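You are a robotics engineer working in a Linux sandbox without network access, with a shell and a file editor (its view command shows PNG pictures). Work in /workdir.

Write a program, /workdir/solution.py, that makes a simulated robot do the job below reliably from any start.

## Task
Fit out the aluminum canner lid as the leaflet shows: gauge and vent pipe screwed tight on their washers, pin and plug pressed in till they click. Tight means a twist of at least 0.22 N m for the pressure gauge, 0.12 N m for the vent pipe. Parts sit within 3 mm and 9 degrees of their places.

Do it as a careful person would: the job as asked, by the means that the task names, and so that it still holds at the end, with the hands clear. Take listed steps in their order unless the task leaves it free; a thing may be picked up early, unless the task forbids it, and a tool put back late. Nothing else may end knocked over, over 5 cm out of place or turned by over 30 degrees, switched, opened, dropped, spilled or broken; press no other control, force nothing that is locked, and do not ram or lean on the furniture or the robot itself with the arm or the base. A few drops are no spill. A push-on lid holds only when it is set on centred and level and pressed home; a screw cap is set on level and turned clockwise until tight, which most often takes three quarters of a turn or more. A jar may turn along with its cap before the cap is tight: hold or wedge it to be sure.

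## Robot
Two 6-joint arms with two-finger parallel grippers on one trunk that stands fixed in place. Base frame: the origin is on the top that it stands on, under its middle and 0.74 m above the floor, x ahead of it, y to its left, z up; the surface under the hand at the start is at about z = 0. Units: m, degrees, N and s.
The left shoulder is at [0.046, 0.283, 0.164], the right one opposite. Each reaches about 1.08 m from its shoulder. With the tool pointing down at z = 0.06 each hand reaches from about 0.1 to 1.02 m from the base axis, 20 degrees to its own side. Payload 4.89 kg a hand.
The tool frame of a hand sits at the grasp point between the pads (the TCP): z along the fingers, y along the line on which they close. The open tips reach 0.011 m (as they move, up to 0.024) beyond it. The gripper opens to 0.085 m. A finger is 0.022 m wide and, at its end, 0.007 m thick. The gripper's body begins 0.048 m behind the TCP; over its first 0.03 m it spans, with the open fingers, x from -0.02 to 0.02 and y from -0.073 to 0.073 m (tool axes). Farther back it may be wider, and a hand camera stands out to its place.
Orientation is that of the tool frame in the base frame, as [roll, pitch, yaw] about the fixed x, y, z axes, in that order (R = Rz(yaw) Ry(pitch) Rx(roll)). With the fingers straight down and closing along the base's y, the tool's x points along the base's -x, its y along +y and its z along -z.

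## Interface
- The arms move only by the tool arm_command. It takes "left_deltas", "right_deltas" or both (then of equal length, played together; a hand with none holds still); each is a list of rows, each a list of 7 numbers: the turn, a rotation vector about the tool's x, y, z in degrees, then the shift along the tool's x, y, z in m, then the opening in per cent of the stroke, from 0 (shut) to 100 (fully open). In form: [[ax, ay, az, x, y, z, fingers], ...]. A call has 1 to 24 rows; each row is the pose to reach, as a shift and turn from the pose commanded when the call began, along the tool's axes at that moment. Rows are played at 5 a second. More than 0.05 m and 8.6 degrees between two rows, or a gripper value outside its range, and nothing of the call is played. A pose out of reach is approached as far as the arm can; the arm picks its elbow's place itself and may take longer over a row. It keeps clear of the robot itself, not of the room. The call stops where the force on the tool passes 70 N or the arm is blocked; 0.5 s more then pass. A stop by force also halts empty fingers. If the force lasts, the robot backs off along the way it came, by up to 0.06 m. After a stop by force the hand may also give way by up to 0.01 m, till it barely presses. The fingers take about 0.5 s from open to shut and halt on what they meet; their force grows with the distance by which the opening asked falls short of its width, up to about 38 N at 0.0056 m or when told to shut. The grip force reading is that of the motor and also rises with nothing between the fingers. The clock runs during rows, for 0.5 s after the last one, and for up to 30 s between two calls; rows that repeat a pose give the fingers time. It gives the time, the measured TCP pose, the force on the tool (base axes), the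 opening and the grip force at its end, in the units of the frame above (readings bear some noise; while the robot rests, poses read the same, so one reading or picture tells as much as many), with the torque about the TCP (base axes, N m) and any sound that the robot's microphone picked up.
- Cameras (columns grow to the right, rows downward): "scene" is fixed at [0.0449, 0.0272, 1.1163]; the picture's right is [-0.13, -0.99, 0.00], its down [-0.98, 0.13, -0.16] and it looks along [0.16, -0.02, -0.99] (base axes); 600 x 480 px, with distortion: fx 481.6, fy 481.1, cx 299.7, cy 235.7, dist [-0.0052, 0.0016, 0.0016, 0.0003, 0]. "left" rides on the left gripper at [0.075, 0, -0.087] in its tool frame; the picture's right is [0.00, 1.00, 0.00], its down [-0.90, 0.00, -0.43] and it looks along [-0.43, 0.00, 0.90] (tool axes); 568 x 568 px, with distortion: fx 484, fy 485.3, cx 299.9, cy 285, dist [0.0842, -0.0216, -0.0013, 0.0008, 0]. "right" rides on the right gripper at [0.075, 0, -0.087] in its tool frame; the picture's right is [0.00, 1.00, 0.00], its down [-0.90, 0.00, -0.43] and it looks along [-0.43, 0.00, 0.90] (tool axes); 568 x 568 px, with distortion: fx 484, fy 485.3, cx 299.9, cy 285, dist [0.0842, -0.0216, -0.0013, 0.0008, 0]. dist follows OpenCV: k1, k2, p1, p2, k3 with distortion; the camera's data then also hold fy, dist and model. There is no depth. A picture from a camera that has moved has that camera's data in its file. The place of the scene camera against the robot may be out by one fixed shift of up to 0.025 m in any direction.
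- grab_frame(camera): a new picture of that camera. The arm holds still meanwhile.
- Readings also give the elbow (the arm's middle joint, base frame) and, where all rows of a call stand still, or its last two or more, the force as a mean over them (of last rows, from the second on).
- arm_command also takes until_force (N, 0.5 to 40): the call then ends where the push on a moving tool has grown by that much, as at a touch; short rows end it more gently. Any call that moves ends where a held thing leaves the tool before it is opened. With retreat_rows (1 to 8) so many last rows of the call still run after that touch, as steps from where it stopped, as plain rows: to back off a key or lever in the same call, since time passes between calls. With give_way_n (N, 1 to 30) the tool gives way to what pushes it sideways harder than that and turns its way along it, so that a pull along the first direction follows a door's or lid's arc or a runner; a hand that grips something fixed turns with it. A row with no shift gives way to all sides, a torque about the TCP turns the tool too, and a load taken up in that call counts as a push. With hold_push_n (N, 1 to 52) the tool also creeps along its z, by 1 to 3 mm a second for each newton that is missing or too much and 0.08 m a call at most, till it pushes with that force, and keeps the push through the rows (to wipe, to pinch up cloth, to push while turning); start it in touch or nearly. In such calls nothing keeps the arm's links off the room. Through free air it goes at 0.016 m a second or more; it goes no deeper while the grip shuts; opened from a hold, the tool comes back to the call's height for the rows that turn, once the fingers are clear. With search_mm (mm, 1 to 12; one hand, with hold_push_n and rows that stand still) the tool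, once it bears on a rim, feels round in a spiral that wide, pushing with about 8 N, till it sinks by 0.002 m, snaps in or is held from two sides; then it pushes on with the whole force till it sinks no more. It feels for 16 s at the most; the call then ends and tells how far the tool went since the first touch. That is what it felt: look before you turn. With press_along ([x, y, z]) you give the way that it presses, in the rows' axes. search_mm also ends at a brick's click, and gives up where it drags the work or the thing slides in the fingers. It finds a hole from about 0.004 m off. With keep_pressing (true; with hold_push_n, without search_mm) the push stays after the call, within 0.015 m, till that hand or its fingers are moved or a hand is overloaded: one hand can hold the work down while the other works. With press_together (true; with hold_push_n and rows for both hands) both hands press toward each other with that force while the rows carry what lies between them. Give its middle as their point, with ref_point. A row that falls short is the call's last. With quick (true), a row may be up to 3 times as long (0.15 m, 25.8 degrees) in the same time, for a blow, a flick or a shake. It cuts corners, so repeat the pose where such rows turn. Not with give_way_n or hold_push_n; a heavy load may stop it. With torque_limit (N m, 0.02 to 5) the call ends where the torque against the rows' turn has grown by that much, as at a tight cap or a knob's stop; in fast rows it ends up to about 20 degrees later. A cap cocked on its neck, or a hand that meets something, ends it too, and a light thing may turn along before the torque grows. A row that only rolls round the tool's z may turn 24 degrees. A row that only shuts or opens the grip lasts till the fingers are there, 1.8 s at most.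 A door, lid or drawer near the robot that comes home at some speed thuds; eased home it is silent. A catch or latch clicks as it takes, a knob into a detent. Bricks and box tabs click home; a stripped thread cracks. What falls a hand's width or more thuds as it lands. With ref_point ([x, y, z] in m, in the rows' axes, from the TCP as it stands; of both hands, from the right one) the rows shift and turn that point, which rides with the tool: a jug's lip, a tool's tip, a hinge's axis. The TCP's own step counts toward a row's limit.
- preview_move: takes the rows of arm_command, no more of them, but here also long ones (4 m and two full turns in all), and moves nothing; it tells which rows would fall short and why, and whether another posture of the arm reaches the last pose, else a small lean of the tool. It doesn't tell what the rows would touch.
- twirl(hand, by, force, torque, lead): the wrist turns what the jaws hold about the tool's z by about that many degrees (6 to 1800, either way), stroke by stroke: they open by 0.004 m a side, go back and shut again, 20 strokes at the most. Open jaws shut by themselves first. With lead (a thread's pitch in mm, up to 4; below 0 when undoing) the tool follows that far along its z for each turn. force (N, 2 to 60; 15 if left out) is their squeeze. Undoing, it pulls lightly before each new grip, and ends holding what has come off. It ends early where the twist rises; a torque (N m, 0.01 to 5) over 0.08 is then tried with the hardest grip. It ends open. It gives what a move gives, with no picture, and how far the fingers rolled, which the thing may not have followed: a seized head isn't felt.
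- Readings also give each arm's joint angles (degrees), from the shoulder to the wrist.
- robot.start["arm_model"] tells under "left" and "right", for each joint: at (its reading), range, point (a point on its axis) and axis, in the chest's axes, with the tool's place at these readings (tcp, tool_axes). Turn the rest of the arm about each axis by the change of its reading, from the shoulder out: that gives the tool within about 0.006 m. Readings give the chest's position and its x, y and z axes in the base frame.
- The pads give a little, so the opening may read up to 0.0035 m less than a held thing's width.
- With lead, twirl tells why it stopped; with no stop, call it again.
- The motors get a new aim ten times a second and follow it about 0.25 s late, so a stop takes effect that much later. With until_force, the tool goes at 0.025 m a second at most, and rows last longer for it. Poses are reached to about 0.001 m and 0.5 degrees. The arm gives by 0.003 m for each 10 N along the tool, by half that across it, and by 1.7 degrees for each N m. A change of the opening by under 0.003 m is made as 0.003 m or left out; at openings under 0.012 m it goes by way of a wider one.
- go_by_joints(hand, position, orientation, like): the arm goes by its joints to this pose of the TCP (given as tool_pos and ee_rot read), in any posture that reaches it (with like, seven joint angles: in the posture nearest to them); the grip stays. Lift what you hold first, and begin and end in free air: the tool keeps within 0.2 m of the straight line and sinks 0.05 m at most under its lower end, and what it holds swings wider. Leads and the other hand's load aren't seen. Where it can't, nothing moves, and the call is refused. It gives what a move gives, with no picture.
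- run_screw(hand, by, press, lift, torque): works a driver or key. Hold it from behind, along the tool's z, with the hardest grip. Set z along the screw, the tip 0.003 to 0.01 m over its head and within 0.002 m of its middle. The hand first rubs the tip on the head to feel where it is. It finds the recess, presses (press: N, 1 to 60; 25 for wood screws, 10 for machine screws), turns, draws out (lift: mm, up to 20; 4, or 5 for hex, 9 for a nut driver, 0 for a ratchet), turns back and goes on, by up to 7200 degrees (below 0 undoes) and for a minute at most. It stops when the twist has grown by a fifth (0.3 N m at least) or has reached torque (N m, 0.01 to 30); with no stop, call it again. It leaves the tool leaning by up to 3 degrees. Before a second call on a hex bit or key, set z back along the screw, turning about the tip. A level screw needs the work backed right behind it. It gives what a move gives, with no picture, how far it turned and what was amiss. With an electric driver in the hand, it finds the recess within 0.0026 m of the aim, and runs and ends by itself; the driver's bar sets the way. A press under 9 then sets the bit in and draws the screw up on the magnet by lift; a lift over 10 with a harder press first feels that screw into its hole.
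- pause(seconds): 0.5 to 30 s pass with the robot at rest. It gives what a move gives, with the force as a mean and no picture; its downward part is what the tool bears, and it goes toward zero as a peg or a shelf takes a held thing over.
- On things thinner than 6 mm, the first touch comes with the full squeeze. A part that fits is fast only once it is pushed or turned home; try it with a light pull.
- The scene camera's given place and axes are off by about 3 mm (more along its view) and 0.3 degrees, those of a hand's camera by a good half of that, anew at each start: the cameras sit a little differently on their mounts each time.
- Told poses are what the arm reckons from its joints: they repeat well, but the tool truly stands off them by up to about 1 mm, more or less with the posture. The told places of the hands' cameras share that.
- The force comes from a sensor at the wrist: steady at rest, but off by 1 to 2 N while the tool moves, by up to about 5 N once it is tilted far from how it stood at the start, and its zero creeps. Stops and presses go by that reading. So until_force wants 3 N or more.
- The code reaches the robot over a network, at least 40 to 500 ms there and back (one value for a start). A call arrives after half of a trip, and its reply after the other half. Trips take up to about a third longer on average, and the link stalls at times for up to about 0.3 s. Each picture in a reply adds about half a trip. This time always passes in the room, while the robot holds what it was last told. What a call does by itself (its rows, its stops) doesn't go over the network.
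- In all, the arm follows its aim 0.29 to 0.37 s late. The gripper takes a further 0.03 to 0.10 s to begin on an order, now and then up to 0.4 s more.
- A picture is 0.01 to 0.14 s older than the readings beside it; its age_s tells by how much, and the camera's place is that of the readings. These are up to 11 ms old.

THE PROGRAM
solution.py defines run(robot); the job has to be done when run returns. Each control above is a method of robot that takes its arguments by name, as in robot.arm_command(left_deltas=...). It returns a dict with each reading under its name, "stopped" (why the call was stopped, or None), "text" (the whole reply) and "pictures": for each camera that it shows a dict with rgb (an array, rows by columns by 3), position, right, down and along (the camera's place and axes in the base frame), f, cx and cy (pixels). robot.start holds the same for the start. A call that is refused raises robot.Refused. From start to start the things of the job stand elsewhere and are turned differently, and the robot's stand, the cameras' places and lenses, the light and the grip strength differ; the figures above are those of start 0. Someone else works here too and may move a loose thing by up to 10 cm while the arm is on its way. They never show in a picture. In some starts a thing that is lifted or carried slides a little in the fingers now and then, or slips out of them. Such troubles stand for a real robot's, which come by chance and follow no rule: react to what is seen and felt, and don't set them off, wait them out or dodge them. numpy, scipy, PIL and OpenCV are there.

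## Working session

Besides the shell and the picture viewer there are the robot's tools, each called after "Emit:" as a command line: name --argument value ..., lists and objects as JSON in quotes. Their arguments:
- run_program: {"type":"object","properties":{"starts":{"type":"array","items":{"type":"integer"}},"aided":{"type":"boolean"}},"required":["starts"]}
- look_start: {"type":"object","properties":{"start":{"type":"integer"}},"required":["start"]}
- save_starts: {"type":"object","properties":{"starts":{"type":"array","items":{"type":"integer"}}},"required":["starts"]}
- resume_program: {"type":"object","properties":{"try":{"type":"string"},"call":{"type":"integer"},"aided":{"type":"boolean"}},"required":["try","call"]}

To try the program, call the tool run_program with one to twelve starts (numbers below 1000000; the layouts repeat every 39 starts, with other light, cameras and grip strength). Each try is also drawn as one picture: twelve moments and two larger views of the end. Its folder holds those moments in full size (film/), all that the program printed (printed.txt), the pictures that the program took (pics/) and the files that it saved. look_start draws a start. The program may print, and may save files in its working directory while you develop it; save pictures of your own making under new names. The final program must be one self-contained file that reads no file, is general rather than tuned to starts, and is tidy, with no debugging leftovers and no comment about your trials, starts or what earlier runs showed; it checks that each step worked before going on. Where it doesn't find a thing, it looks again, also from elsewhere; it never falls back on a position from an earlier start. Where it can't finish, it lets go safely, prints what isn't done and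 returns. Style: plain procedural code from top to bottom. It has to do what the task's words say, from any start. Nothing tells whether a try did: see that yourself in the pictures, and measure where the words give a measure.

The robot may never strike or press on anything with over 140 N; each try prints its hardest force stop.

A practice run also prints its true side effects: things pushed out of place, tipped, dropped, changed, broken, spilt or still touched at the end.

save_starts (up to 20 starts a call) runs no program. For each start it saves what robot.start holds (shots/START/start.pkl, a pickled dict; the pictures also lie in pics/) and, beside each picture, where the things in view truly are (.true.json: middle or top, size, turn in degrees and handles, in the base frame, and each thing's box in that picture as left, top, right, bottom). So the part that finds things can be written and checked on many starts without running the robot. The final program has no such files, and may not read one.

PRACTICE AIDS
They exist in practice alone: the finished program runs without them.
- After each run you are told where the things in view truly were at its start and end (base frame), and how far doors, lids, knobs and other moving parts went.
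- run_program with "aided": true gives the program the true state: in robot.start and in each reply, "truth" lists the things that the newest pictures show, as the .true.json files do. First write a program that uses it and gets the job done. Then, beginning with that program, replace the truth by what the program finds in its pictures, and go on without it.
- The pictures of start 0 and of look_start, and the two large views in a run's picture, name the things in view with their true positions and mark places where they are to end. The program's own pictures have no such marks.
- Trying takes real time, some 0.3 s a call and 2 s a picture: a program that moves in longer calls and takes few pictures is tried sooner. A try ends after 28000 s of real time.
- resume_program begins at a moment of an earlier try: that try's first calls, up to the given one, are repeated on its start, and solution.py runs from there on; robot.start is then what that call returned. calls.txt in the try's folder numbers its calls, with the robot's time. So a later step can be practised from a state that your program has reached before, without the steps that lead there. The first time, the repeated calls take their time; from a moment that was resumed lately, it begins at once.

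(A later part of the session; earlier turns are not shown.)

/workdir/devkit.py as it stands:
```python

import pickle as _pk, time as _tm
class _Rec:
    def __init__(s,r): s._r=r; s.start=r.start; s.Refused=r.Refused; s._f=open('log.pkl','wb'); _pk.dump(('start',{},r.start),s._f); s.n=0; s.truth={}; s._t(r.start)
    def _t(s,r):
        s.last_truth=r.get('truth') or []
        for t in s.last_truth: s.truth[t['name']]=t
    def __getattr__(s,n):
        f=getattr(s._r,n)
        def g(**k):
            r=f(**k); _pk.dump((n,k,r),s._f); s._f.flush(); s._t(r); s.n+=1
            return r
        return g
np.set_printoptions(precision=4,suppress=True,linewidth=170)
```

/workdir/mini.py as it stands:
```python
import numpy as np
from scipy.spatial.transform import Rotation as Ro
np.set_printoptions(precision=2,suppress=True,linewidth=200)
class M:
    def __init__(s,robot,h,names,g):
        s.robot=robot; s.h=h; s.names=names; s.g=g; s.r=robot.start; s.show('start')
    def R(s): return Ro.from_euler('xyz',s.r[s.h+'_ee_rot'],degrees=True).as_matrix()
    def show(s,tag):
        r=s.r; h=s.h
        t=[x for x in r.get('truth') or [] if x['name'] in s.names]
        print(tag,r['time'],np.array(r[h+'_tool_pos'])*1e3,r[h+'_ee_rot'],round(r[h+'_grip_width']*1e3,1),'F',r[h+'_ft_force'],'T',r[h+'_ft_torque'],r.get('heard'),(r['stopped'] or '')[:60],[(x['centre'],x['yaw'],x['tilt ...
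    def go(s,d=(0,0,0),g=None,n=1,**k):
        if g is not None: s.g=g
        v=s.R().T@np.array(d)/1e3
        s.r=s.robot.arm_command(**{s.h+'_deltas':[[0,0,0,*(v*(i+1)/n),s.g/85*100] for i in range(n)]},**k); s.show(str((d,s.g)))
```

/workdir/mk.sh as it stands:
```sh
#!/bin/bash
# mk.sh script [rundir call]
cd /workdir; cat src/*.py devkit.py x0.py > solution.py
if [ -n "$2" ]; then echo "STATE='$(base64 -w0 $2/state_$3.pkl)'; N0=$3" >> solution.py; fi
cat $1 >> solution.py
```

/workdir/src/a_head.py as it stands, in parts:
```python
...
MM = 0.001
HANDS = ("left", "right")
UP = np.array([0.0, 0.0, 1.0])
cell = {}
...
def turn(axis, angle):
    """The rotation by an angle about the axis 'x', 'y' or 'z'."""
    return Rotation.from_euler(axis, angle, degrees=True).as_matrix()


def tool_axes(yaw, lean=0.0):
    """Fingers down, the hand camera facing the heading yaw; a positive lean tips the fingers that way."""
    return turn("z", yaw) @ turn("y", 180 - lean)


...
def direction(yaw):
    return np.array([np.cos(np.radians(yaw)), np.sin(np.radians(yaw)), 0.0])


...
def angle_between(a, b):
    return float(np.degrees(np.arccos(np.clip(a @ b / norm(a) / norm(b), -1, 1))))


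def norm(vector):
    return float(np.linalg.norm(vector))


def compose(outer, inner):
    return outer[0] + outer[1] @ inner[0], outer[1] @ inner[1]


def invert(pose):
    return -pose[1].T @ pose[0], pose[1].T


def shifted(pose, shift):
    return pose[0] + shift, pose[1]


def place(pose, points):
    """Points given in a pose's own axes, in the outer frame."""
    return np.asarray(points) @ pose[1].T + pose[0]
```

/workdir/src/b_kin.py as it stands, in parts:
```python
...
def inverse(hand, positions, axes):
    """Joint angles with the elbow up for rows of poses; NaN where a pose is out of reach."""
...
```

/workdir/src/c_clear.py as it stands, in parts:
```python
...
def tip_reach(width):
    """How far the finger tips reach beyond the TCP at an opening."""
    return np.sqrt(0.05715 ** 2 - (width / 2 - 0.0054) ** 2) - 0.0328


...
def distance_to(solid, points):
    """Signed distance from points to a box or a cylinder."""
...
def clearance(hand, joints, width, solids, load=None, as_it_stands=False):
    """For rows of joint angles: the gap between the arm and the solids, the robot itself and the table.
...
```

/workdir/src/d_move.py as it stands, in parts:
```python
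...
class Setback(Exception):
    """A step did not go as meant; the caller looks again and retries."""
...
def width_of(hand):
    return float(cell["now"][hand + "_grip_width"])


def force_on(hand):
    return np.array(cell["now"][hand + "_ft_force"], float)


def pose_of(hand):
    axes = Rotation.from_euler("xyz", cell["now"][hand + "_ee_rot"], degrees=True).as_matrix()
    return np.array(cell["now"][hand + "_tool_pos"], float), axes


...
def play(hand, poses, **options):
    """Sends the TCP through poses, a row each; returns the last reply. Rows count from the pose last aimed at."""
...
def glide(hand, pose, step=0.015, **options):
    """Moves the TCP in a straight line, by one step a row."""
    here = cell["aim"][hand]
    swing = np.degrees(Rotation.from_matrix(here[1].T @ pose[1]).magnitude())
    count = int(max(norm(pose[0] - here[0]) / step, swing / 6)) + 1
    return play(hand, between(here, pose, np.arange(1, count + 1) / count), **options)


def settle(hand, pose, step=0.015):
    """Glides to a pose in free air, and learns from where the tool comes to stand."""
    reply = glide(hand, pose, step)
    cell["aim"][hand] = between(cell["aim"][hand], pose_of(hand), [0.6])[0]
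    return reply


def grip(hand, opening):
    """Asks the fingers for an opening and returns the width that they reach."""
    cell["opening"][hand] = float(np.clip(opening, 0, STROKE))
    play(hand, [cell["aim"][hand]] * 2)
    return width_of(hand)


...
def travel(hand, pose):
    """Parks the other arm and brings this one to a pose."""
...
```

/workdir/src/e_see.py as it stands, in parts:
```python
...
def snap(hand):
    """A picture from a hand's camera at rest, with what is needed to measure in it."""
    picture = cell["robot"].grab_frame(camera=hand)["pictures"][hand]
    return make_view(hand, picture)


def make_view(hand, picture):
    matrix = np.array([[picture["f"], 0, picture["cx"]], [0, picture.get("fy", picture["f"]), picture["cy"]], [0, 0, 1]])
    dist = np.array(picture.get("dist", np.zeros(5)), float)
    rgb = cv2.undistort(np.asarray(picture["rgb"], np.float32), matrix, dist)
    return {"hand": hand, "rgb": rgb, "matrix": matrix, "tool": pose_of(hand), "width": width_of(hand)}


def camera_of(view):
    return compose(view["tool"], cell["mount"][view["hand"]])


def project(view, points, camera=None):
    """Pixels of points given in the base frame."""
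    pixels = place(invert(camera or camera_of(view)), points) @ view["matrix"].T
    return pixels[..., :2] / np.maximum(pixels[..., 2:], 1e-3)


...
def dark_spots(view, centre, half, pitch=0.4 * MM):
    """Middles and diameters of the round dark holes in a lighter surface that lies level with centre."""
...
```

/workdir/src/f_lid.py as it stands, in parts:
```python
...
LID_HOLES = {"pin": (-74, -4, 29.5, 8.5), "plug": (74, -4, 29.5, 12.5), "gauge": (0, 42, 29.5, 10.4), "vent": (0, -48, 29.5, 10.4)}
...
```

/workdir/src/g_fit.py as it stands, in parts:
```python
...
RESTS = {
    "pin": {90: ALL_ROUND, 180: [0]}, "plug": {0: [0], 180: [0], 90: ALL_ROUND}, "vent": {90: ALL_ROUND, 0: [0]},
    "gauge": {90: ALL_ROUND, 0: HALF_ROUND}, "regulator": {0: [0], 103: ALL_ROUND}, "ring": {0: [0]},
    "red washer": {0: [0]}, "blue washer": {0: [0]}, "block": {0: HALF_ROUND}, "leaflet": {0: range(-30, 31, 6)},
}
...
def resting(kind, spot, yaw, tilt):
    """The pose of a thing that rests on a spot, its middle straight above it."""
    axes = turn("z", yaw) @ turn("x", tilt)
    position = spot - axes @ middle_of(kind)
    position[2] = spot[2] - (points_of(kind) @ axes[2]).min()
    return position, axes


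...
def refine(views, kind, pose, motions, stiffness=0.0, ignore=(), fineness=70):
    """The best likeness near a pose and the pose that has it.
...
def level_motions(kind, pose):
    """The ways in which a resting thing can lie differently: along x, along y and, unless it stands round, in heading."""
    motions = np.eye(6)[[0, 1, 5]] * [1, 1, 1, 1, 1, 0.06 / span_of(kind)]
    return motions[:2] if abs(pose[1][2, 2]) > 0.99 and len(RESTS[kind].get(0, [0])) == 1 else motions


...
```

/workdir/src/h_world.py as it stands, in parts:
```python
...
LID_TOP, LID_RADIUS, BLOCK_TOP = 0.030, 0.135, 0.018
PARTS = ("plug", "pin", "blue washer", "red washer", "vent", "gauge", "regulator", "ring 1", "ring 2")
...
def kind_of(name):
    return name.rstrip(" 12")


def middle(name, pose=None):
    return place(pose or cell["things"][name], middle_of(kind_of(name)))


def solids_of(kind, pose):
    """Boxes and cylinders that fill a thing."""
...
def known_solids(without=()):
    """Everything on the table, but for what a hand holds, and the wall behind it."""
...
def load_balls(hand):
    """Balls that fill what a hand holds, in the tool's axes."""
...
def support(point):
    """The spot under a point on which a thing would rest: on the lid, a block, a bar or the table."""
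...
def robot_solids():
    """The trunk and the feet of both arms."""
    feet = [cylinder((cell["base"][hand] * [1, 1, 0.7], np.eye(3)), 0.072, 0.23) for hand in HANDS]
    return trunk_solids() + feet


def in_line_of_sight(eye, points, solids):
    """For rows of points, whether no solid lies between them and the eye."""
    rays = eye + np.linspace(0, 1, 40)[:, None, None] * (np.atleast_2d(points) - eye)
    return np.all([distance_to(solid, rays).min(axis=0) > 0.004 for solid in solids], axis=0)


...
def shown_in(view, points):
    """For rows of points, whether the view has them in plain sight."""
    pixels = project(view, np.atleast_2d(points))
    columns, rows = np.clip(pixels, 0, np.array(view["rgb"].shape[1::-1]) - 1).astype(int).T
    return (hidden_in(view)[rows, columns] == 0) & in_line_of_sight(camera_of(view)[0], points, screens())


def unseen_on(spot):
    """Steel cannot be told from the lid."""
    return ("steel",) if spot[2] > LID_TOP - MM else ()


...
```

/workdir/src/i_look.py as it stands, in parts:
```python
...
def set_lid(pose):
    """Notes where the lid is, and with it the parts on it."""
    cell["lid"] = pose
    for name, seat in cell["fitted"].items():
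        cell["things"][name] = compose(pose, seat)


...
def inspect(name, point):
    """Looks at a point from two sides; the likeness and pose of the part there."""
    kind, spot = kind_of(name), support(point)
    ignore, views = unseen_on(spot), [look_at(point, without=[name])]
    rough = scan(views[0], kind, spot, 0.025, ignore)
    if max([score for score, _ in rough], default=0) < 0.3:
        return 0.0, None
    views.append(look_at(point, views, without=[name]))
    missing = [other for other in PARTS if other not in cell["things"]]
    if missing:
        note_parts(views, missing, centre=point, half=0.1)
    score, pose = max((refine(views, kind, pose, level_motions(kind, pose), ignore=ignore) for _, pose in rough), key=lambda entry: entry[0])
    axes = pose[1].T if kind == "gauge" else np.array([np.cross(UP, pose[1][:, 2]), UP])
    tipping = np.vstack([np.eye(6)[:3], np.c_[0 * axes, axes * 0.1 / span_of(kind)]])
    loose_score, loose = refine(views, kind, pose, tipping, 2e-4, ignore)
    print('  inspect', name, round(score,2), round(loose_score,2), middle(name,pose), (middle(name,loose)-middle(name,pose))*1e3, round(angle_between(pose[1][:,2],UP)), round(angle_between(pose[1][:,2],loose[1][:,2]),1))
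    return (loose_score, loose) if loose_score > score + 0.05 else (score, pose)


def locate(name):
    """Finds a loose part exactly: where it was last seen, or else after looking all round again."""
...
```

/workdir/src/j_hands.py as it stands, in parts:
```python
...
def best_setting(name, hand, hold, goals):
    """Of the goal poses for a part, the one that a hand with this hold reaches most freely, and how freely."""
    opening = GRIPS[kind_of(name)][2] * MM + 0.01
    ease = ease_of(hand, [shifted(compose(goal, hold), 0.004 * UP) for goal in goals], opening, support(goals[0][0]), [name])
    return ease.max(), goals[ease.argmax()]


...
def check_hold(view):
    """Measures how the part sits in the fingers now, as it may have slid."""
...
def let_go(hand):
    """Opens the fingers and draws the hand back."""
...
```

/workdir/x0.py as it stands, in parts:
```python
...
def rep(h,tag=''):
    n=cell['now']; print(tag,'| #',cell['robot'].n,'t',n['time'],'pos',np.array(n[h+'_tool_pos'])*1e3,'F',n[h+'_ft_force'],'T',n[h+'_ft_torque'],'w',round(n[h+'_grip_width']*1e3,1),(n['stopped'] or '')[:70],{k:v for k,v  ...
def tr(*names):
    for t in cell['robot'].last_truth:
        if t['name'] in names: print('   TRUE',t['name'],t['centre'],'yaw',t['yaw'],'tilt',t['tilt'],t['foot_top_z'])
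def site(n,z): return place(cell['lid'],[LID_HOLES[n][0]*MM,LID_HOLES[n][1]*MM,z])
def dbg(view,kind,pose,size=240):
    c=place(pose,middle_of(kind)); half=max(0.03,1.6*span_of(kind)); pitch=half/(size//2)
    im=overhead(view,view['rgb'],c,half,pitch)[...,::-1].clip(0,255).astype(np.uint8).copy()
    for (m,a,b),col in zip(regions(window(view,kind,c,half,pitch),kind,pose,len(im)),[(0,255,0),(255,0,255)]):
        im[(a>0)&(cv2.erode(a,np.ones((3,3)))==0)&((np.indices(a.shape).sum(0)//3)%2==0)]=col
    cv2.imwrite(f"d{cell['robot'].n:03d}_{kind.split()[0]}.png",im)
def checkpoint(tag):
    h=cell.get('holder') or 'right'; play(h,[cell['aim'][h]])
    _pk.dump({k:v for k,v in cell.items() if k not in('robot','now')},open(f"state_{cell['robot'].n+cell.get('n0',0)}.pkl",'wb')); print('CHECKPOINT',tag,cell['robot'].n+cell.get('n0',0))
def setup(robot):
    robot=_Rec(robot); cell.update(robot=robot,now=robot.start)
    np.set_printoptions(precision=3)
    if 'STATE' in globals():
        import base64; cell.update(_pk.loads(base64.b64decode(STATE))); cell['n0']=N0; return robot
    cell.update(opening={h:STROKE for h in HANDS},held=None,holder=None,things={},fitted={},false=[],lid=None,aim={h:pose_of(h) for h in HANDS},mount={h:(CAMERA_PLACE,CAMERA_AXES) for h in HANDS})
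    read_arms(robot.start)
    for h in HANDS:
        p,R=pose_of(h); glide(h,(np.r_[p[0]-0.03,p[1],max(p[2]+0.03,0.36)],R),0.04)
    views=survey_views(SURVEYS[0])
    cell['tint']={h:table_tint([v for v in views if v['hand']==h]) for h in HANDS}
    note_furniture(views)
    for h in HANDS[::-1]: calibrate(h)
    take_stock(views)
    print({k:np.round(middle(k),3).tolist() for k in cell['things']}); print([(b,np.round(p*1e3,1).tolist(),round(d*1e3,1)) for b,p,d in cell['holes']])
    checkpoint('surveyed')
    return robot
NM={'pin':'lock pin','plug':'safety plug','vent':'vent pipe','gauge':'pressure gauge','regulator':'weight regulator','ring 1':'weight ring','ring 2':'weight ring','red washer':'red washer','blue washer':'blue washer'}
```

```bash
cd /workdir; cat >> x0.py <<'E'
def over_site(n,kind_site,z,up=0.02):
    hand=cell['holder']; hold=invert(cell['in hand'])
    goals=[(site(kind_site,z),turn('z',y)) for y in range(0,360,15)]
    e,goal=best_setting(n,hand,hold,goals); print('ease',e)
    tool=compose(goal,hold)
    travel(hand,shifted(tool,0.06*UP)); v=snap(hand); check_hold(v)
    print('holes',[((p-site(kind_site,0.0295))*1e3,round(d*1e3,1)) for p,d in dark_spots(v,site(kind_site,0.0295),0.02)])
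    settle(hand,shifted(tool,up*UP))
    return hand,tool
E
cat > x1.py <<'E'
def run(robot):
    robot=setup(robot)
    hand,tool=over_site('pin','pin',0.030,0.017)
    checkpoint('above lock')
    for z in np.arange(15,-12,-1.5):
        r=play(hand,[shifted(tool,z*MM*UP)]*2); rep(hand,f'z{z} dz {(pose_of(hand)[0]-tool[0])*1e3}'); tr('lock pin')
        if r.get('heard') or force_on(hand)[2]>50: break
    let_go(hand); tr('lock pin','aluminum lid')
E
./mk.sh x1.py runs/019_start1 72
```

```text
(no output)
```

Emit:
resume_program --try "runs/019_start1" --call 72 --aided true

```text
start 1: the program ran to its end; ended at 208 s after 21 calls; force stops 0; side effects: none; picture: runs/020_start1/film.png
truly, at the start (base frame, m): aluminum lid middle [0.347, -0.029, 0.016], turned 171.0 degrees; red washer middle [0.347, -0.312, 0.028], turned -61.0 degrees; blue washer middle [0.301, -0.337, 0.028], turned -61.0 degrees; weight regulator middle [0.212, -0.232, 0.024], turned 7.0 degrees; weight ring middle [0.176, 0.26, 0.005], turned -41.0 degrees; weight ring middle [0.538, 0.336, 0.005], turned -38.0 degrees; pressure gauge middle [0.284, 0.3, 0.012], turned -19.0 degrees; vent pipe middle [0.51, 0.206, 0.009], turned -30.0 degrees; lock pin middle [0.463, 0.196, 0.009], turned -65.0 degrees; safety plug middle [0.328, -0.471, 0.01], turned -159.0 degrees; leaflet middle [0.68, -0.051, 0.133], turned -85.0 degrees; fitting block middle [0.34, 0.2, 0.009], turned -90.0 degrees
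truly, at the end (base frame, m): aluminum lid middle [0.347, -0.029, 0.016], turned 171.0 degrees; red washer middle [0.347, -0.312, 0.028], turned -61.0 degrees; blue washer middle [0.301, -0.337, 0.028], turned -61.0 degrees; weight regulator middle [0.212, -0.232, 0.024], turned 7.0 degrees; weight ring middle [0.538, 0.336, 0.005], turned -38.0 degrees; pressure gauge middle [0.284, 0.3, 0.012], turned -19.0 degrees; vent pipe middle [0.51, 0.206, 0.009], turned -30.0 degrees; lock pin middle [0.421, -0.036, 0.03], turned -106.0 degrees; safety plug middle [0.328, -0.471, 0.01], turned -159.0 degrees; washer block middle [0.301, -0.337, 0.013], turned -61.0 degrees; leaflet middle [0.68, -0.051, 0.133], turned -85.0 degrees; fitting block middle [0.34, 0.2, 0.009], turned -90.0 degrees
z [-0.08  -0.147 12.494] | # 8 t 191.0 pos [415.  -55.4  62.7] F [1.1, -3.0, 3.5] T [-0.35, 0.31, 0.35] w 16.3  {}
   TRUE lock pin [0.42, -0.036, 0.041] yaw -105.0 tilt 3 [0.028, 0.054]
z10.5 dz [-0.08  -0.347 11.494] | # 9 t 192.2 pos [415.  -55.6  61.7] F [2.1, -2.2, 3.3] T [-0.27, 0.25, 0.33] w 16.3  {}
   TRUE lock pin [0.421, -0.036, 0.04] yaw -105.0 tilt 2 [0.027, 0.053]
z9.0 dz [ 0.02  -0.447 10.594] | # 10 t 193.4 pos [415.1 -55.7  60.8] F [1.5, -2.0, 6.3] T [-0.21, 0.28, 0.35] w 16.3  {}
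   TRUE lock pin [0.421, -0.036, 0.039] yaw -105.0 tilt 2 [0.027, 0.052]
z7.5 dz [ 0.12  -0.447  9.594] | # 11 t 194.5 pos [415.2 -55.7  59.8] F [1.2, -1.4, 9.5] T [-0.18, 0.29, 0.36] w 16.3  {}
   TRUE lock pin [0.421, -0.036, 0.038] yaw -105.0 tilt 1 [0.026, 0.051]
z6.0 dz [ 0.12  -0.447  9.094] | # 12 t 195.7 pos [415.2 -55.7  59.3] F [1.1, -1.5, 10.7] T [-0.09, 0.27, 0.4] w 16.3  {}
   TRUE lock pin [0.421, -0.036, 0.038] yaw -105.0 tilt 1 [0.025, 0.051]
z4.5 dz [ 0.12  -0.547  7.094] | # 13 t 197.0 pos [415.2 -55.8  57.3] F [0.6, -1.3, 8.8] T [-0.12, 0.24, 0.29] w 16.3  {}
   TRUE lock pin [0.421, -0.036, 0.036] yaw -105.0 tilt 1 [0.023, 0.049]
z3.0 dz [ 0.02  -0.647  6.694] | # 14 t 198.2 pos [415.1 -55.9  56.9] F [0.4, -1.1, 11.7] T [-0.08, 0.23, 0.31] w 16.3  {}
   TRUE lock pin [0.421, -0.036, 0.035] yaw -105.0 tilt 1 [0.023, 0.048]
z1.5 dz [ 0.02  -0.647  6.094] | # 15 t 199.4 pos [415.1 -55.9  56.3] F [0.1, -1.0, 14.7] T [-0.02, 0.22, 0.31] w 16.3  {}
   TRUE lock pin [0.421, -0.036, 0.035] yaw -105.0 tilt 1 [0.022, 0.048]
z0.0 dz [ 0.02  -0.647  5.594] | # 16 t 200.6 pos [415.1 -55.9  55.8] F [-0.6, -2.9, 17.8] T [-0.01, 0.23, 0.32] w 16.3  {}
   TRUE lock pin [0.421, -0.036, 0.034] yaw -105.0 tilt 1 [0.022, 0.047]
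z-1.5 dz [-0.08  -0.747  5.094] | # 17 t 201.7 pos [415.  -56.   55.3] F [-0.6, -2.4, 21.1] T [0.09, 0.24, 0.4] w 16.3  {}
   TRUE lock pin [0.421, -0.036, 0.034] yaw -105.0 tilt 1 [0.021, 0.047]
z-3.0 dz [ 0.02  -0.747  4.294] | # 18 t 202.9 pos [415.1 -56.   54.5] F [-0.7, -2.3, 24.2] T [0.17, 0.23, 0.41] w 16.3  {}
   TRUE lock pin [0.421, -0.036, 0.033] yaw -106.0 tilt 0 [0.021, 0.046]
z-4.5 dz [ 0.02  -1.147  1.194] | # 19 t 204.1 pos [415.1 -56.4  51.4] F [-0.8, -3.5, 18.5] T [0.01, 0.21, 0.29] w 16.3  {'heard': 'snap'}
   TRUE lock pin [0.421, -0.036, 0.03] yaw -106.0 tilt 0 [0.018, 0.043]
   TRUE aluminum lid [0.347, -0.029, 0.016] yaw 171.0 tilt 0 [0.0, 0.032]
   TRUE lock pin [0.421, -0.036, 0.03] yaw -106.0 tilt 0 [0.018, 0.043]
```

```bash
cd /workdir; cat > src/j_hands.py <<'E'


# ---------------------------------------------------------------- planning grasps

# Where the pads meet a part: the ends of that line and the width there in mm, and the turns about its axis that will do.
ANY_SPIN = range(0, 360, 15)
GRIPS = {"pin": ((0, 0, 0), (0, 0, 11), 17, ANY_SPIN), "plug": ((0, 0, 0), (0, 0, 8), 22, ANY_SPIN),
         "vent": ((0, 0, 18), (0, 0, 35), 6.5, ANY_SPIN), "gauge": ((0, -10, 43), (0, 10, 43), 54, (0, 180)),
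         "regulator": ((0, 0, 10), (0, 0, 27), 19.5, ANY_SPIN), "ring": ((0, 0, 1), (0, 0, 9), 40, ANY_SPIN),
         "red washer": ((0, 0, 0), (0, 0, 3), 26, ANY_SPIN), "blue washer": ((0, 0, 0), (0, 0, 3), 20, ANY_SPIN)}
SCREWING_GRIPS = {"vent": ((0, 0, 0), (0, 0, 11), 17.3, range(30, 360, 60)), "gauge": ((0, 0, 46), (0, 0, 66), 23, (90, 270))}
# The lowest level on a part, in mm, that the fingers may come to if they are to set it in its place.
LOWEST = {"pin": 0.5, "plug": 0.5, "vent": 13, "regulator": 6}
PAD_HALF_WIDTH = 0.011
HOVER = 0.06
YAWS = range(0, 360, 15)


def backed(pose, distance):
    """A tool pose drawn back along the fingers."""
    return shifted(pose, -distance * pose[1][:, 2])


def floor_under(pose, height):
    """A level in the base frame, as an upward direction and a height in a part's own axes."""
    return pose[1][2], height - pose[0][2]


def hold_on(grip_line, axes, floors):
    """How good the best grip with these tool axes is, and its tool pose on the part; the tips stay above the floors."""
    first, last, width = (np.array(value) * MM for value in grip_line[:3])
    line = (np.linspace(first, last, 7) - (first + last) / 2) @ axes
    across, depth = (grid.ravel() for grid in np.meshgrid(np.arange(-10, 10.1, 0.5) * MM, np.arange(-4, 16, 0.25) * MM))
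    cover = np.minimum(PAD_HALF_WIDTH - np.abs(line[:, :1] - across), depth - line[:, 2:])
    worth = np.clip(cover / (0.1 * width + 0.002) + 0.3, 0, 1.3).mean(axis=0) - np.abs(across) - 0.5 * depth
    tips = (first + last) / 2 + np.outer(across, axes[:, 0]) + np.outer(depth, axes[:, 2])
    for up, lowest in floors:
        worth[tips @ up - PAD_HALF_WIDTH * abs(axes[:, 0] @ up) - (width / 2 + 0.007) * abs(axes[:, 1] @ up) < lowest] = -1
    best = worth.argmax()
    return worth[best], (tips[best] - tip_reach(width) * axes[:, 2], axes)


def ease_of(hand, tools, opening, spot, without=()):
    """For tool poses over a spot: how freely the hand gets there and away, or -inf where it does not."""
    solids = [(shifted(pose, -0.004 * UP), half) if distance_to((pose, half), spot - MM * UP) < 0 else (pose, half)
              for pose, half in known_solids(without)]
    positions, axes = map(np.array, zip(*tools))
    joints = inverse(hand, positions, axes)
    gaps = clearance(hand, joints, opening, solids)
    for back, up in ((0.012, 0), (0.03, 0), (HOVER, 0), (0, 0.02), (0, HOVER)):
        free = gaps > MM
        if free.any():
            way = inverse(hand, positions[free] - back * axes[free, :, 2] + up * UP, axes[free])
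            gaps[free] = np.minimum(gaps[free], clearance(hand, way, opening, solids))
    strain = np.sum(((joints[:, [2, 4, 5]] - [100, 90, 0]) / [110, 120, 400]) ** 2, axis=1)
    return np.where(gaps > MM, 150 * np.minimum(gaps, 0.008) - strain, -np.inf)


def grasps(name, pose, goal):
    """The ways to take a part so that it can be set down like the goal pose, the best first.

    Without a goal, it is the grip for screwing, straight from above.
    """
    kind = kind_of(name)
    grip_line = GRIPS[kind] if goal else SCREWING_GRIPS[kind]
    width, gap = grip_line[2] * MM, 0.4 * MM if "washer" in kind else 1.5 * MM
    spot, holds = support(middle(name, pose)), []
    floors = [(UP, LOWEST.get(kind, -99) * MM if goal else gap)]
    if goal and goal[0][2] < LID_TOP - MM:
        floors.append(floor_under(goal, support(middle(name, goal))[2] + gap))
    for pitch in range(-170, 181, 10) if goal else [0]:
        canonical = tool_axes(90, pitch)
        if goal and (goal[1] @ canonical)[2, 2] > -0.15:
            continue
        for spin in grip_line[3]:
            about = np.zeros(3), turn("z", spin)
            turned = compose(pose, about)
            axes = turned[1] @ canonical
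            if abs(axes[2, 1]) < (0.2 if kind == "gauge" else 0.135) and axes[2, 2] < -0.15:
                worth, hold = hold_on(grip_line, canonical, floors + [floor_under(turned, spot[2] + gap)])
                if worth > 0.3:
                    later = hold if len(grip_line[3]) > 6 else compose(about, hold)
                    holds.append((1.5 * worth - 0.6 * (1 + axes[2, 2]), compose(about, hold), later))
    found = []
    cell["things"][name], known = pose, cell["things"].get(name)
    for hand, room in itertools.product(HANDS, (0.006, 0.003) if holds else ()):
        opening = max(width + 2 * room, 0.013)
        ease = ease_of(hand, [compose(pose, hold[1]) for hold in holds], opening, spot)
        found += [{"worth": worth + free + 20 * room, "hand": hand, "hold": now, "later": later, "opening": opening, "width": width}
                  for (worth, now, later), free in zip(holds, ease) if free > -np.inf]
    cell["things"][name] = known
    return sorted(found, key=lambda grasp: -grasp["worth"])


def best_setting(name, hand, hold, width, goals):
    """Of the goal poses for a part, the one that a hand with this hold reaches most freely, and how freely."""
    tools = [shifted(compose(goal, hold), 0.004 * UP) for goal in goals]
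    ease = ease_of(hand, tools, width + 0.01, support(goals[0][0]), [name])
    return ease.max(), goals[ease.argmax()]


def plan_transfer(name, pose, goals):
    """A grasp and a goal that go together, or None."""
    best, settings = (-np.inf, None), {}
    for grasp in grasps(name, pose, goals[0]):
        key = grasp["hand"], grasp["later"][1].tobytes()
        if key not in settings and len(settings) < 12:
            settings[key] = best_setting(name, grasp["hand"], grasp["later"], grasp["width"], goals)
            best = max(best, (grasp["worth"] + settings[key][0], (grasp, settings[key][1])), key=lambda entry: entry[0])
    return best[1]


def free_spots(name, count=3):
    """Open places on the table, well within reach."""
    grid = np.array([(x, y, 0.0) for x in np.arange(0.25, 0.62, 0.025) for y in np.arange(-0.5, 0.51, 0.025)])
    solids = known_solids([name]) + robot_solids()
    room = np.min([distance_to(solid, grid + 0.012 * UP) for solid in solids], axis=0)
    aside = np.linalg.norm(grid - middle(name), axis=1)
    worth, spots = np.minimum(room, 0.11) - 0.04 * aside - 0.15 * np.abs(grid[:, 0] - 0.42), []
    for _ in range(count):
        spots.append(grid[worth.argmax()])
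        worth[np.linalg.norm(grid - spots[-1], axis=1) < 0.12] = -1
    return spots


def socket_goals(name):
    """Poses in which a threaded part stands in a free hole of a block."""
    holes = [place(cell["things"][block], point) for block, point, size in cell["holes"] if 0.0104 < size < 0.0125]
    others = [solid for other in PARTS if other != name and other in cell["things"]
              for solid in solids_of(kind_of(other), cell["things"][other])]
    holes = [hole for hole in holes if all(distance_to(solid, hole + 0.005 * UP) > 0.015 for solid in others)]
    if not holes:
        raise Setback(f"there is no hole to stand the {name} in")
    return [(hole, turn("z", yaw)) for hole in holes for yaw in YAWS]


def plan_staging(name, goals):
    """A grasp and a pose on the open table from which the part can be brought to one of the goals."""
    kind, pose = kind_of(name), cell["things"][name]
    tilts = [sign * tilt for tilt in RESTS[kind] for sign in (1, -1) if 45 < tilt < 135 or sign > 0 and kind not in SCREWING_GRIPS]
    for spot, tilt, yaw in itertools.product(free_spots(name), tilts, range(0, 360, 45)):
        staged = resting(kind, spot, yaw, tilt)
        plan = plan_transfer(name, pose, [staged])
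        if plan and plan_transfer(name, staged, goals):
            return plan
    raise Setback(f"the {name} cannot be reached")


# ---------------------------------------------------------------- taking and putting down

def pick(name, grasp):
    """Takes a part, after a last look at it from just above."""
    hand, hold, width = grasp["hand"], grasp["hold"], grasp["width"]
    kind, pose = kind_of(name), cell["things"][name]
    cell["opening"][hand] = grasp["opening"]
    travel(hand, backed(compose(pose, hold), HOVER))
    score, seen = refine([snap(hand)], kind, pose, level_motions(kind, pose), ignore=unseen_on(support(pose[0])))
    print('  pick', name, hand, round(score,2), (middle(name, seen) - middle(name))*1e3, 'lean', round(angle_between(compose(pose, hold)[1][:,2],-UP)), 'open', round(grasp['opening'],3), 'worth', round(grasp['worth'],2))
    if score < 0.4 or norm(middle(name, seen) - middle(name)) > 0.005:
        raise Setback(f"the {name} is no longer where it was")
    cell["things"][name], tool = seen, compose(seen, hold)
    settle(hand, backed(tool, 0.03))
    if glide(hand, tool, until_force=6)["stopped"]:
        raise Setback(f"the fingers met something beside the {name}")
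    reached = grip(hand, width - (0.0015 if "washer" in kind else 0.009))
    rep(hand, '  gripped')
    if not width - 0.004 < reached < width + 0.003:
        raise Setback(f"the fingers missed the {name}")
    cell.update({"held": name, "holder": hand, "in hand": invert(grasp["later"]), "grip width": reached})
    if glide(hand, shifted(tool, HOVER * UP), 0.01)["stopped"]:
        raise Setback(f"the {name} did not come up")


def check_hold(view):
    """Measures how the part sits in the fingers now, as it may have slid."""
    name, hand = cell["held"], cell["holder"]
    kind, tool = kind_of(name), view["tool"]
    pose = compose(tool, cell["in hand"])
    motions = np.array([np.r_[tool[1][:, 0], 0, 0, 0], np.r_[tool[1][:, 2], 0, 0, 0], np.r_[0, 0, 0, tool[1][:, 1] * 2]])
    ignore = () if kind in ("ring", "gauge") else ("steel",)
    score, seen = refine([view], kind, pose, motions, 1e-3, ignore)
    moved = compose(invert(tool), seen)
    print('  hold', name, round(score,2), (middle(name,moved)-middle(name,cell["in hand"]))*1e3, Rotation.from_matrix(moved[1]@cell["in hand"][1].T).as_rotvec(degrees=True), round(width_of(hand)*1e3,1))
    dbg(view,kind,seen); trh()


def let_go(hand):
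    """Opens the fingers and draws the hand back."""
    name, tool = cell["held"], pose_of(hand)
    if name:
        cell["things"][name] = compose(tool, cell["in hand"])
    grip(hand, width_of(hand) + 0.011)
    cell["held"] = None
    glide(hand, backed(cell["aim"][hand], HOVER), 0.01)


def peek(tool, target):
    """A picture from near a tool pose that shows the target past the fingers and what they hold."""
    hand, load = cell["holder"], solids_of(kind_of(cell["held"]), cell["in hand"])
    ring = target + 0.009 * np.array([direction(angle) for angle in range(0, 360, 60)])
    back, aside = np.cross(tool[1][:, 1], UP), tool[1][:, 1]
    shifts = [up * UP + along * back + across * aside for up in (0.03, 0.05, 0.08)
              for along in (0, -0.02, 0.02, -0.04, 0.04, -0.07, 0.07) for across in (0, -0.04, 0.04, -0.07, 0.07)]
    for shift in sorted(shifts, key=norm):
        trial = {**cell["last view"], "hand": hand, "tool": shifted(tool, shift), "width": width_of(hand)}
        blinds = [(compose(trial["tool"], pose), half) for pose, half in load]
        if (np.abs(project(trial, ring) - 284).max() < 250 and shown_in(trial, ring).all()
                and in_line_of_sight(camera_of(trial)[0], ring, blinds).all()
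                and clearance(hand, inverse(hand, *trial["tool"]), width_of(hand), known_solids(), load_balls(hand))[0] > 0.004):
            print('  peek', shift*1e3)
            travel(hand, trial["tool"])
            return snap(hand)
    raise Setback("there is no way to see where the part goes")


def set_down(goal):
    """Puts the held part on the table, or into a block's hole."""
    name, hand = cell["held"], cell["holder"]
    view = peek(compose(goal, invert(cell["in hand"])), support(goal[0]))
    check_hold(view)
    if support(goal[0])[2] > 0:
        spots = [point for point, size in dark_spots(view, goal[0], 0.025) if size > 0.007 and norm(point - goal[0]) < 0.008]
        print('  hole', [(p-goal[0])*1e3 for p in spots])
        if not spots:
            raise Setback("the block's hole is not where it was")
        goal = spots[0], goal[1]
    tool = compose(goal, invert(cell["in hand"]))
    travel(hand, shifted(tool, 0.03 * UP))
    settle(hand, shifted(tool, 0.016 * UP))
    glide(hand, shifted(tool, -0.003 * UP), 0.002, until_force=4)
    rep(hand, '  set'); print('   short', (pose_of(hand)[0]-tool[0])*1e3)
    let_go(hand)
    cell["things"][name] = goal


def fetch(name, seats):
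    """Ends with a part held so that it can be seated; on the way it may be turned and put down again."""
    for _ in range(5):
        locate(name)
        pose = cell["things"][name]
        if name in SCREWING_GRIPS:
            straight = grasps(name, pose, None) if pose[1][2, 2] > 0.98 else []
            if straight:
                return pick(name, straight[0])
        goals = socket_goals(name) if name in SCREWING_GRIPS else seats
        direct = plan_transfer(name, pose, goals)
        grasp, goal = direct or plan_staging(name, goals)
        pick(name, grasp)
        if direct and goals is seats:
            return
        set_down(goal)
    raise Setback(f"the {name} will not stand upright")
E
python - <<'E'
s=open('/workdir/src/e_see.py').read()
s=s.replace("    return make_view(hand, picture)\n","    cell[\"last view\"] = make_view(hand, picture)\n    return cell[\"last view\"]\n")
open('/workdir/src/e_see.py','w').write(s)
s=open('/workdir/x0.py').read()
s=s.replace("if k not in('robot','now')","if k not in('robot','now','last view')")
s=s.replace("best_setting(n,hand,hold,goals)","best_setting(n,hand,hold,width_of(hand),goals)")
s=s.replace("cell['n0']=N0; return robot","cell['n0']=N0; snap('left'); return robot")
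s+='''
def trh():
    n=cell['held']; pose=compose(pose_of(cell['holder']),cell['in hand'])
    c=[t for t in cell['robot'].last_truth if t['name']==NM[n]]
    if c:
        t=min(c,key=lambda t:norm(np.array(t['centre'])-middle(n,pose)))
        print('   true-in-hand minus belief (base)',(np.array(t['centre'])-middle(n,pose))*1e3,'tilt',t['tilt'],'yaw',t['yaw'])
def seats_at(kind_site,z): return [(site(kind_site,z),turn('z',y)) for y in YAWS]
'''
open('/workdir/x0.py','w').write(s)
E
cat > x1.py <<'E'
def run(robot):
    robot=setup(robot)
    for n,s in (('blue washer','vent'),('red washer','gauge')):
        fetch(n,seats_at(s,0.030)); checkpoint('held '+n)
        hand,tool=over_site(n,s,0.030,0.008)
        glide(hand,shifted(tool,-0.003*UP),0.001,until_force=3); rep(hand,f'down {(pose_of(hand)[0]-tool[0])*1e3}'); trh()
        let_go(hand); tr(NM[n]); print(site(s,0.03)); snap(hand)
        cell['fitted'][n]=(np.r_[np.array(LID_HOLES[s][:2])*MM,0.03],np.eye(3)); set_lid(cell['lid'])
    checkpoint('washers')
    for n in ('vent','gauge'):
        locate(n)
        grasp, goal = plan_transfer(n,cell['things'][n],socket_goals(n))
        pick(n, grasp); checkpoint('held '+n)
        set_down(goal); tr(NM[n],'fitting block')
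    checkpoint('standing')
E
./mk.sh x1.py runs/014_start1 61; cat > last.sh <<'E'
#!/bin/bash
cd /workdir; d=$(ls -d runs/* | tail -1); echo $d; cat $d/printed.txt | cut -c1-${1:-220}
E
chmod +x last.sh
```

```text
(no output)
```

Emit:
resume_program --try "runs/014_start1" --call 61 --aided true

```text
start 1: the program crashed; ended at 166 s after 5 calls; force stops 0; side effects: none; picture: runs/021_start1/film.png
truly, at the start (base frame, m): aluminum lid middle [0.347, -0.029, 0.016], turned 171.0 degrees; red washer middle [0.347, -0.312, 0.028], turned -61.0 degrees; blue washer middle [0.301, -0.337, 0.028], turned -61.0 degrees; weight regulator middle [0.212, -0.232, 0.024], turned 7.0 degrees; weight ring middle [0.176, 0.26, 0.005], turned -41.0 degrees; weight ring middle [0.538, 0.336, 0.005], turned -38.0 degrees; pressure gauge middle [0.284, 0.3, 0.012], turned -19.0 degrees; vent pipe middle [0.51, 0.206, 0.009], turned -30.0 degrees; lock pin middle [0.463, 0.196, 0.009], turned -65.0 degrees; safety plug middle [0.328, -0.471, 0.01], turned -159.0 degrees; leaflet middle [0.68, -0.051, 0.133], turned -85.0 degrees; fitting block middle [0.34, 0.2, 0.009], turned -90.0 degrees
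truly, at the end (base frame, m): aluminum lid middle [0.347, -0.029, 0.016], turned 171.0 degrees; red washer middle [0.347, -0.312, 0.028], turned -61.0 degrees; blue washer middle [0.301, -0.337, 0.028], turned -61.0 degrees; weight regulator middle [0.212, -0.232, 0.024], turned 7.0 degrees; safety plug middle [0.328, -0.471, 0.01], turned -159.0 degrees; washer block middle [0.301, -0.337, 0.013], turned -61.0 degrees
  inspect blue washer 0.77 0.83 [ 0.301 -0.337  0.028] [ 0.166 -0.139 -1.44 ] 0 0.0
Traceback (most recent call last):
  File "solution.py", line 1369, in run
    fetch(n,seats_at(s,0.030)); checkpoint('held '+n)
    ~~~~~^^^^^^^^^^^^^^^^^^^^^
  File "solution.py", line 1294, in fetch
    grasp, goal = direct or plan_staging(name, goals)
                            ~~~~~~~~~~~~^^^^^^^^^^^^^
  File "solution.py", line 1193, in plan_staging
    raise Setback(f"the {name} cannot be reached")
<run_path>.Setback: the blue washer cannot be reached
```

```bash
cd /workdir; python - <<'E'
s=open('src/j_hands.py').read()
s=s.replace('''"red washer": ((0, 0, 0), (0, 0, 3), 26, ANY_SPIN), "blue washer": ((0, 0, 0), (0, 0, 3), 20, ANY_SPIN)}''','''"red washer": ((0, 0, 0), (0, 0, 3), 26, ALONG_BAR), "blue washer": ((0, 0, 0), (0, 0, 3), 20, ALONG_BAR)}''')
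s=s.replace("ANY_SPIN = range(0, 360, 15)\n","ANY_SPIN, ALONG_BAR = range(0, 360, 15), (70, 90, 110, 250, 270, 290)\n")
s=s.replace('''                    later = hold if len(grip_line[3]) > 6 else compose(about, hold)
                    holds.append((1.5 * worth - 0.6 * (1 + axes[2, 2]), compose(about, hold), later))
''','''                    holds.append((1.5 * worth - 0.6 * (1 + axes[2, 2]), compose(about, hold), hold if goal else compose(about, hold)))
''')
s=s.replace('0.4 * MM if "washer" in kind else 1.5 * MM','-0.01 * MM if "washer" in kind else 1.5 * MM')
s=s.replace('''    if glide(hand, tool, until_force=6)["stopped"]:
        raise Setback(f"the fingers met something beside the {name}")
''','''    if "washer" in kind:
        glide(hand, backed(tool, 0.004))
        glide(hand, backed(tool, -0.004), 0.001, until_force=3)
        rep(hand,f'  felt {(pose_of(hand)[0]-tool[0])*1e3}')
    elif glide(hand, tool, until_force=6)["stopped"]:
        raise Setback(f"the fingers met something beside the {name}")
''')
open('src/j_hands.py','w').write(s)
s=open('src/i_look.py').read()
s=s.replace('''    return (loose_score, loose) if loose_score > score + 0.05 else (score, pose)''','''    if "washer" in kind:
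        bars = [bar for other, bar in cell["things"].items() if kind_of(other) == "bar" and norm(bar[0] - pose[0]) < 0.025]
        return score, (pose[0], (bars + [pose])[0][1])
    return (loose_score, loose) if loose_score > score + 0.05 else (score, pose)''')
open('src/i_look.py','w').write(s)
E
./mk.sh x1.py runs/014_start1 61
```

```text
(no output)
```

Emit:
resume_program --try "runs/014_start1" --call 61 --aided true

```text
start 1: the program crashed; ended at 341 s after 77 calls; force stops 0; side effects: none; picture: runs/022_start1/film.png
truly, at the start (base frame, m): aluminum lid middle [0.347, -0.029, 0.016], turned 171.0 degrees; red washer middle [0.347, -0.312, 0.028], turned -61.0 degrees; blue washer middle [0.301, -0.337, 0.028], turned -61.0 degrees; weight regulator middle [0.212, -0.232, 0.024], turned 7.0 degrees; weight ring middle [0.176, 0.26, 0.005], turned -41.0 degrees; weight ring middle [0.538, 0.336, 0.005], turned -38.0 degrees; pressure gauge middle [0.284, 0.3, 0.012], turned -19.0 degrees; vent pipe middle [0.51, 0.206, 0.009], turned -30.0 degrees; lock pin middle [0.463, 0.196, 0.009], turned -65.0 degrees; safety plug middle [0.328, -0.471, 0.01], turned -159.0 degrees; leaflet middle [0.68, -0.051, 0.133], turned -85.0 degrees; fitting block middle [0.34, 0.2, 0.009], turned -90.0 degrees
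truly, at the end (base frame, m): aluminum lid middle [0.347, -0.029, 0.016], turned 171.0 degrees; red washer middle [0.342, -0.07, 0.033], turned -38.0 degrees; blue washer middle [0.354, 0.019, 0.032], turned 6.0 degrees; weight regulator middle [0.212, -0.232, 0.024], turned 7.0 degrees; weight ring middle [0.176, 0.26, 0.005], turned -41.0 degrees; weight ring middle [0.538, 0.336, 0.005], turned -38.0 degrees; pressure gauge middle [0.284, 0.313, 0.012], turned -19.0 degrees; vent pipe middle [0.329, 0.2, 0.032], turned -76.0 degrees; lock pin middle [0.463, 0.196, 0.009], turned -65.0 degrees; safety plug middle [0.328, -0.471, 0.01], turned -159.0 degrees; fitting block middle [0.34, 0.2, 0.009], turned -90.0 degrees
[-2.363 -0.097 -2.626] | # 33 t 234.9 pos [ 350.8 -312.6   48.8] F [-0.3, 0.7, 0.0] T [-0.03, -0.04, 0.06] w 38.4  {}
  gripped | # 34 t 236.9 pos [ 351.8 -313.1   50.6] F [-1.0, 1.3, 3.5] T [-0.09, -0.01, 0.09] w 25.2 stopped in row 2 (right hand): the held thing left the tool; the comma {}
CHECKPOINT held red washer 97
ease 0.9148214387993661
  hold red washer 0.77 [-2.92   0.     2.393] [-0.     0.182  0.   ] 24.7
   true-in-hand minus belief (base) [ 0.764 -0.075  0.514] tilt 0 yaw -38.0
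holes [(array([-0.109, -0.306,  0.   ]), np.float64(10.4))]
down [0.68  0.204 1.774] | # 40 t 247.8 pos [347.  -66.8  57.2] F [-1.6, 1.0, -1.2] T [-0.15, -0.03, 0.15] w 24.7 stopped in row 8 (right hand): the force on the tool changed by as muc {}
   true-in-hand minus belief (base) [1.079 0.232 0.738] tilt 0 yaw -38.0
   TRUE red washer [0.342, -0.07, 0.033] yaw -38.0 tilt 4 [0.03, 0.035]
[ 0.34  -0.071  0.03 ]
CHECKPOINT washers 105
  inspect vent 0.8 0.81 [0.51  0.206 0.009] [ 0.2  -0.13 -1.16] 90 0.5
  pick vent left 0.78 [-0.571 -0.737  0.   ] lean 10 open 0.019 worth 2.75
  gripped | # 57 t 295.6 pos [501.3 190.4  29.4] F [-0.6, 0.1, 0.3] T [-0.05, -0.09, -0.01] w 6.7  {}
CHECKPOINT held vent 120
  peek [49.497 85.732 30.   ]
  hold vent 0.16 [-0.853 -0.     0.738] [0.    2.522 0.   ] 6.7
   true-in-hand minus belief (base) [-0.752 -0.573 -0.982] tilt 0 yaw -76.0
  hole [array([0.403, 0.17 , 0.   ])]
  set | # 65 t 314.4 pos [349.2 205.2  49.3] F [2.5, -0.3, 3.7] T [0.15, -0.23, -0.04] w 6.7 stopped in row 10 (left hand): the force on the tool changed by as muc {}
   short [ 0.236 -0.387  1.317]
   TRUE vent pipe [0.329, 0.2, 0.032] yaw -76.0 tilt 0 [0.007, 0.056]
   TRUE fitting block [0.34, 0.2, 0.009] yaw -90.0 tilt 0 [0.0, 0.018]
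  inspect gauge 0.87 0.89 [0.283 0.299 0.012] [ 0.369  0.059 -1.633] 90 0.3
  pick gauge left 0.88 [ 0.119 -0.76   0.   ] lean 10 open 0.066 worth 2.2
  gripped | # 76 t 339.6 pos [278.4 286.5  23.7] F [-0.4, -0.1, 0.2] T [-0.03, -0.05, 0.03] w 54.7  {}
Traceback (most recent call last):
  File "solution.py", line 1384, in run
    pick(n, grasp); checkpoint('held '+n)
    ~~~~^^^^^^^^^^
  File "solution.py", line 1224, in pick
    raise Setback(f"the {name} did not come up")
<run_path>.Setback: the gauge did not come up
```

```bash
cd /workdir; ./last.sh | head -24
```

```text
runs/022_start1
  inspect blue washer 0.77 0.83 [ 0.301 -0.337  0.028] [ 0.132 -0.145 -1.239] 0 0.0
  pick blue washer right 0.86 [ 0.038 -0.106  0.   ] lean 40 open 0.032 worth 1.62
  felt [-1.234 -0.176 -1.473] | # 14 t 195.8 pos [ 307.1 -335.8   50.2] F [-0.2, 1.2, -0.4] T [-0.08, 0.04, 0.09] w 32.4 stopped in row 9 (right hand): the force on the tool changed by as muc {}
  gripped | # 15 t 197.2 pos [ 307.6 -335.5   51.1] F [0.0, 2.2, 3.3] T [-0.03, 0.0, 0.04] w 19.2  {}
CHECKPOINT held blue washer 78
ease 1.113126771247454
  hold blue washer 0.8 [-1.92  -0.     2.354] [ 0.    -0.574 -0.   ] 19.2
   true-in-hand minus belief (base) [0.188 0.593 0.447] tilt 0 yaw 6.0
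holes []
down [0.148 0.327 1.827] | # 21 t 209.4 pos [355.6  25.8  57.5] F [-1.2, 0.3, -1.4] T [-0.17, -0.07, 0.12] w 19.2 stopped in row 10 (right hand): the force on the tool changed by as mu {}
   true-in-hand minus belief (base) [0.183 0.119 0.698] tilt 1 yaw 6.0
   TRUE blue washer [0.354, 0.019, 0.032] yaw 6.0 tilt 0 [0.03, 0.033]
[0.354 0.018 0.03 ]
  inspect red washer 0.82 0.85 [ 0.346 -0.313  0.028] [ 0.168  0.071 -1.033] 0 0.0
  pick red washer right 0.87 [-0.011 -0.122  0.   ] lean 40 open 0.038 worth 1.64
  felt [-2.363 -0.097 -2.626] | # 33 t 234.9 pos [ 350.8 -312.6   48.8] F [-0.3, 0.7, 0.0] T [-0.03, -0.04, 0.06] w 38.4  {}
  gripped | # 34 t 236.9 pos [ 351.8 -313.1   50.6] F [-1.0, 1.3, 3.5] T [-0.09, -0.01, 0.09] w 25.2 stopped in row 2 (right hand): the held thing left the tool; the comma {}
CHECKPOINT held red washer 97
ease 0.9148214387993661
  hold red washer 0.77 [-2.92   0.     2.393] [-0.     0.182  0.   ] 24.7
   true-in-hand minus belief (base) [ 0.764 -0.075  0.514] tilt 0 yaw -38.0
holes [(array([-0.109, -0.306,  0.   ]), np.float64(10.4))]
down [0.68  0.204 1.774] | # 40 t 247.8 pos [347.  -66.8  57.2] F [-1.6, 1.0, -1.2] T [-0.15, -0.03, 0.15] w 24.7 stopped in row 8 (right hand): the force on the tool changed by as muc {}
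```

```bash
cd /workdir; cat > lg.py <<'E'
import sys,logs,numpy as np
np.set_printoptions(precision=1,suppress=True,linewidth=200)
d,a,b=sys.argv[1],int(sys.argv[2]),int(sys.argv[3]); names=sys.argv[4:]
L=logs.load(d)
for i,(n,k,r) in list(enumerate(L))[a:b]:
    t=[(np.array(x['centre'])*1e3,x['yaw'],x['tilt']) for x in r.get('truth') or [] if any(q in x['name'] for q in names)]
    if n=='grab_frame': print(i,'pic',k['camera']); continue
    h=k.get('hand') or ('left' if 'left_deltas' in k else 'right')
    print(i,n[:5],h[0],len(k.get(h+'_deltas',[])),r['time'],np.array(r[h+'_tool_pos'])*1e3,r[h+'_ee_rot'],'w',round(r[h+'_grip_width']*1e3,1),r[h+'_gripper_force'],'F',r[h+'_ft_force'],r[h+'_ft_torque'],r.get('heard') or '',(r['stopped'] or '')[:70],' '.join(f'{c} {y:.0f} {tl}' for c,y,tl in t))
E
python lg.py runs/022_start1 73 80 gauge; python lg.py runs/022_start1 33 38 red
```

```text
73 pic left
74 arm_c l 2 336.2 [277.3 281.8  53. ] [-179.9, 10.4, -109.0] w 66.0 0.0 F [-0.7, -0.2, 0.2] [-0.02, -0.06, 0.01]   [284. 300.  12.] -19 90
75 arm_c l 3 338.2 [278.5 286.5  23.6] [-179.9, 9.9, -109.1] w 66.0 0.1 F [-0.6, -0.5, 0.1] [0.01, -0.05, 0.01]   [284. 300.  12.] -19 90
76 arm_c l 2 339.6 [278.4 286.5  23.7] [-179.8, 9.9, -109.1] w 54.7 37.3 F [-0.4, -0.1, 0.2] [-0.03, -0.05, 0.03]   [284. 300.  12.] -19 90
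77 arm_c l 7 341.3 [277.9 286.8  69.9] [-179.8, 9.9, -109.1] w 45.1 0.1 F [-1.0, 0.0, -0.3] [-0.06, -0.11, -0.02]  stopped in row 6 (left hand): the held thing left the tool; the comman [284. 313.  12.] -19 90
33 arm_c r 9 234.9 [ 350.8 -312.6   48.8] [179.9, -39.8, -171.1] w 38.4 0.6 F [-0.3, 0.7, 0.0] [-0.03, -0.04, 0.06]   [ 346. -314.   28.] -60 0
34 arm_c r 2 236.9 [ 351.8 -313.1   50.6] [179.8, -40.2, -171.3] w 25.2 1.3 F [-1.0, 1.3, 3.5] [-0.09, -0.01, 0.09]  stopped in row 2 (right hand): the held thing left the tool; the comma [ 346. -314.   28.] -59 0
35 arm_c r 7 239.1 [ 352.8 -312.1  111. ] [179.9, -39.9, -171.2] w 24.7 0.3 F [-1.0, 0.8, -0.8] [-0.06, -0.02, 0.07]   [ 347. -313.   88.] -59 0
36 arm_c r 1 240.2 [ 352.7 -312.1  110.8] [179.9, -39.9, -171.2] w 24.7 0.0 F [-0.9, 0.6, -0.9] [-0.04, 0.0, 0.05]   [ 347. -313.   87.] -59 0
37 arm_c r 12 243.5 [345.3 -66.3 114.4] [-179.7, -40.1, -150.1] w 24.7 0.2 F [-1.1, 0.4, -1.5] [-0.08, 0.01, 0.08]   [340. -70.  91.] -38 0
```

```bash
cd /workdir; cat mini.py > solution.py; cat >> solution.py <<'E'
def run(robot):
    m=M(robot,'left',('pressure gauge',),45)
    for d in [(0,0,3)]*3+[(0,0,6)]*6+[(0,0,20)]*2:
        m.go(d)
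E
```

```text
(no output)
```

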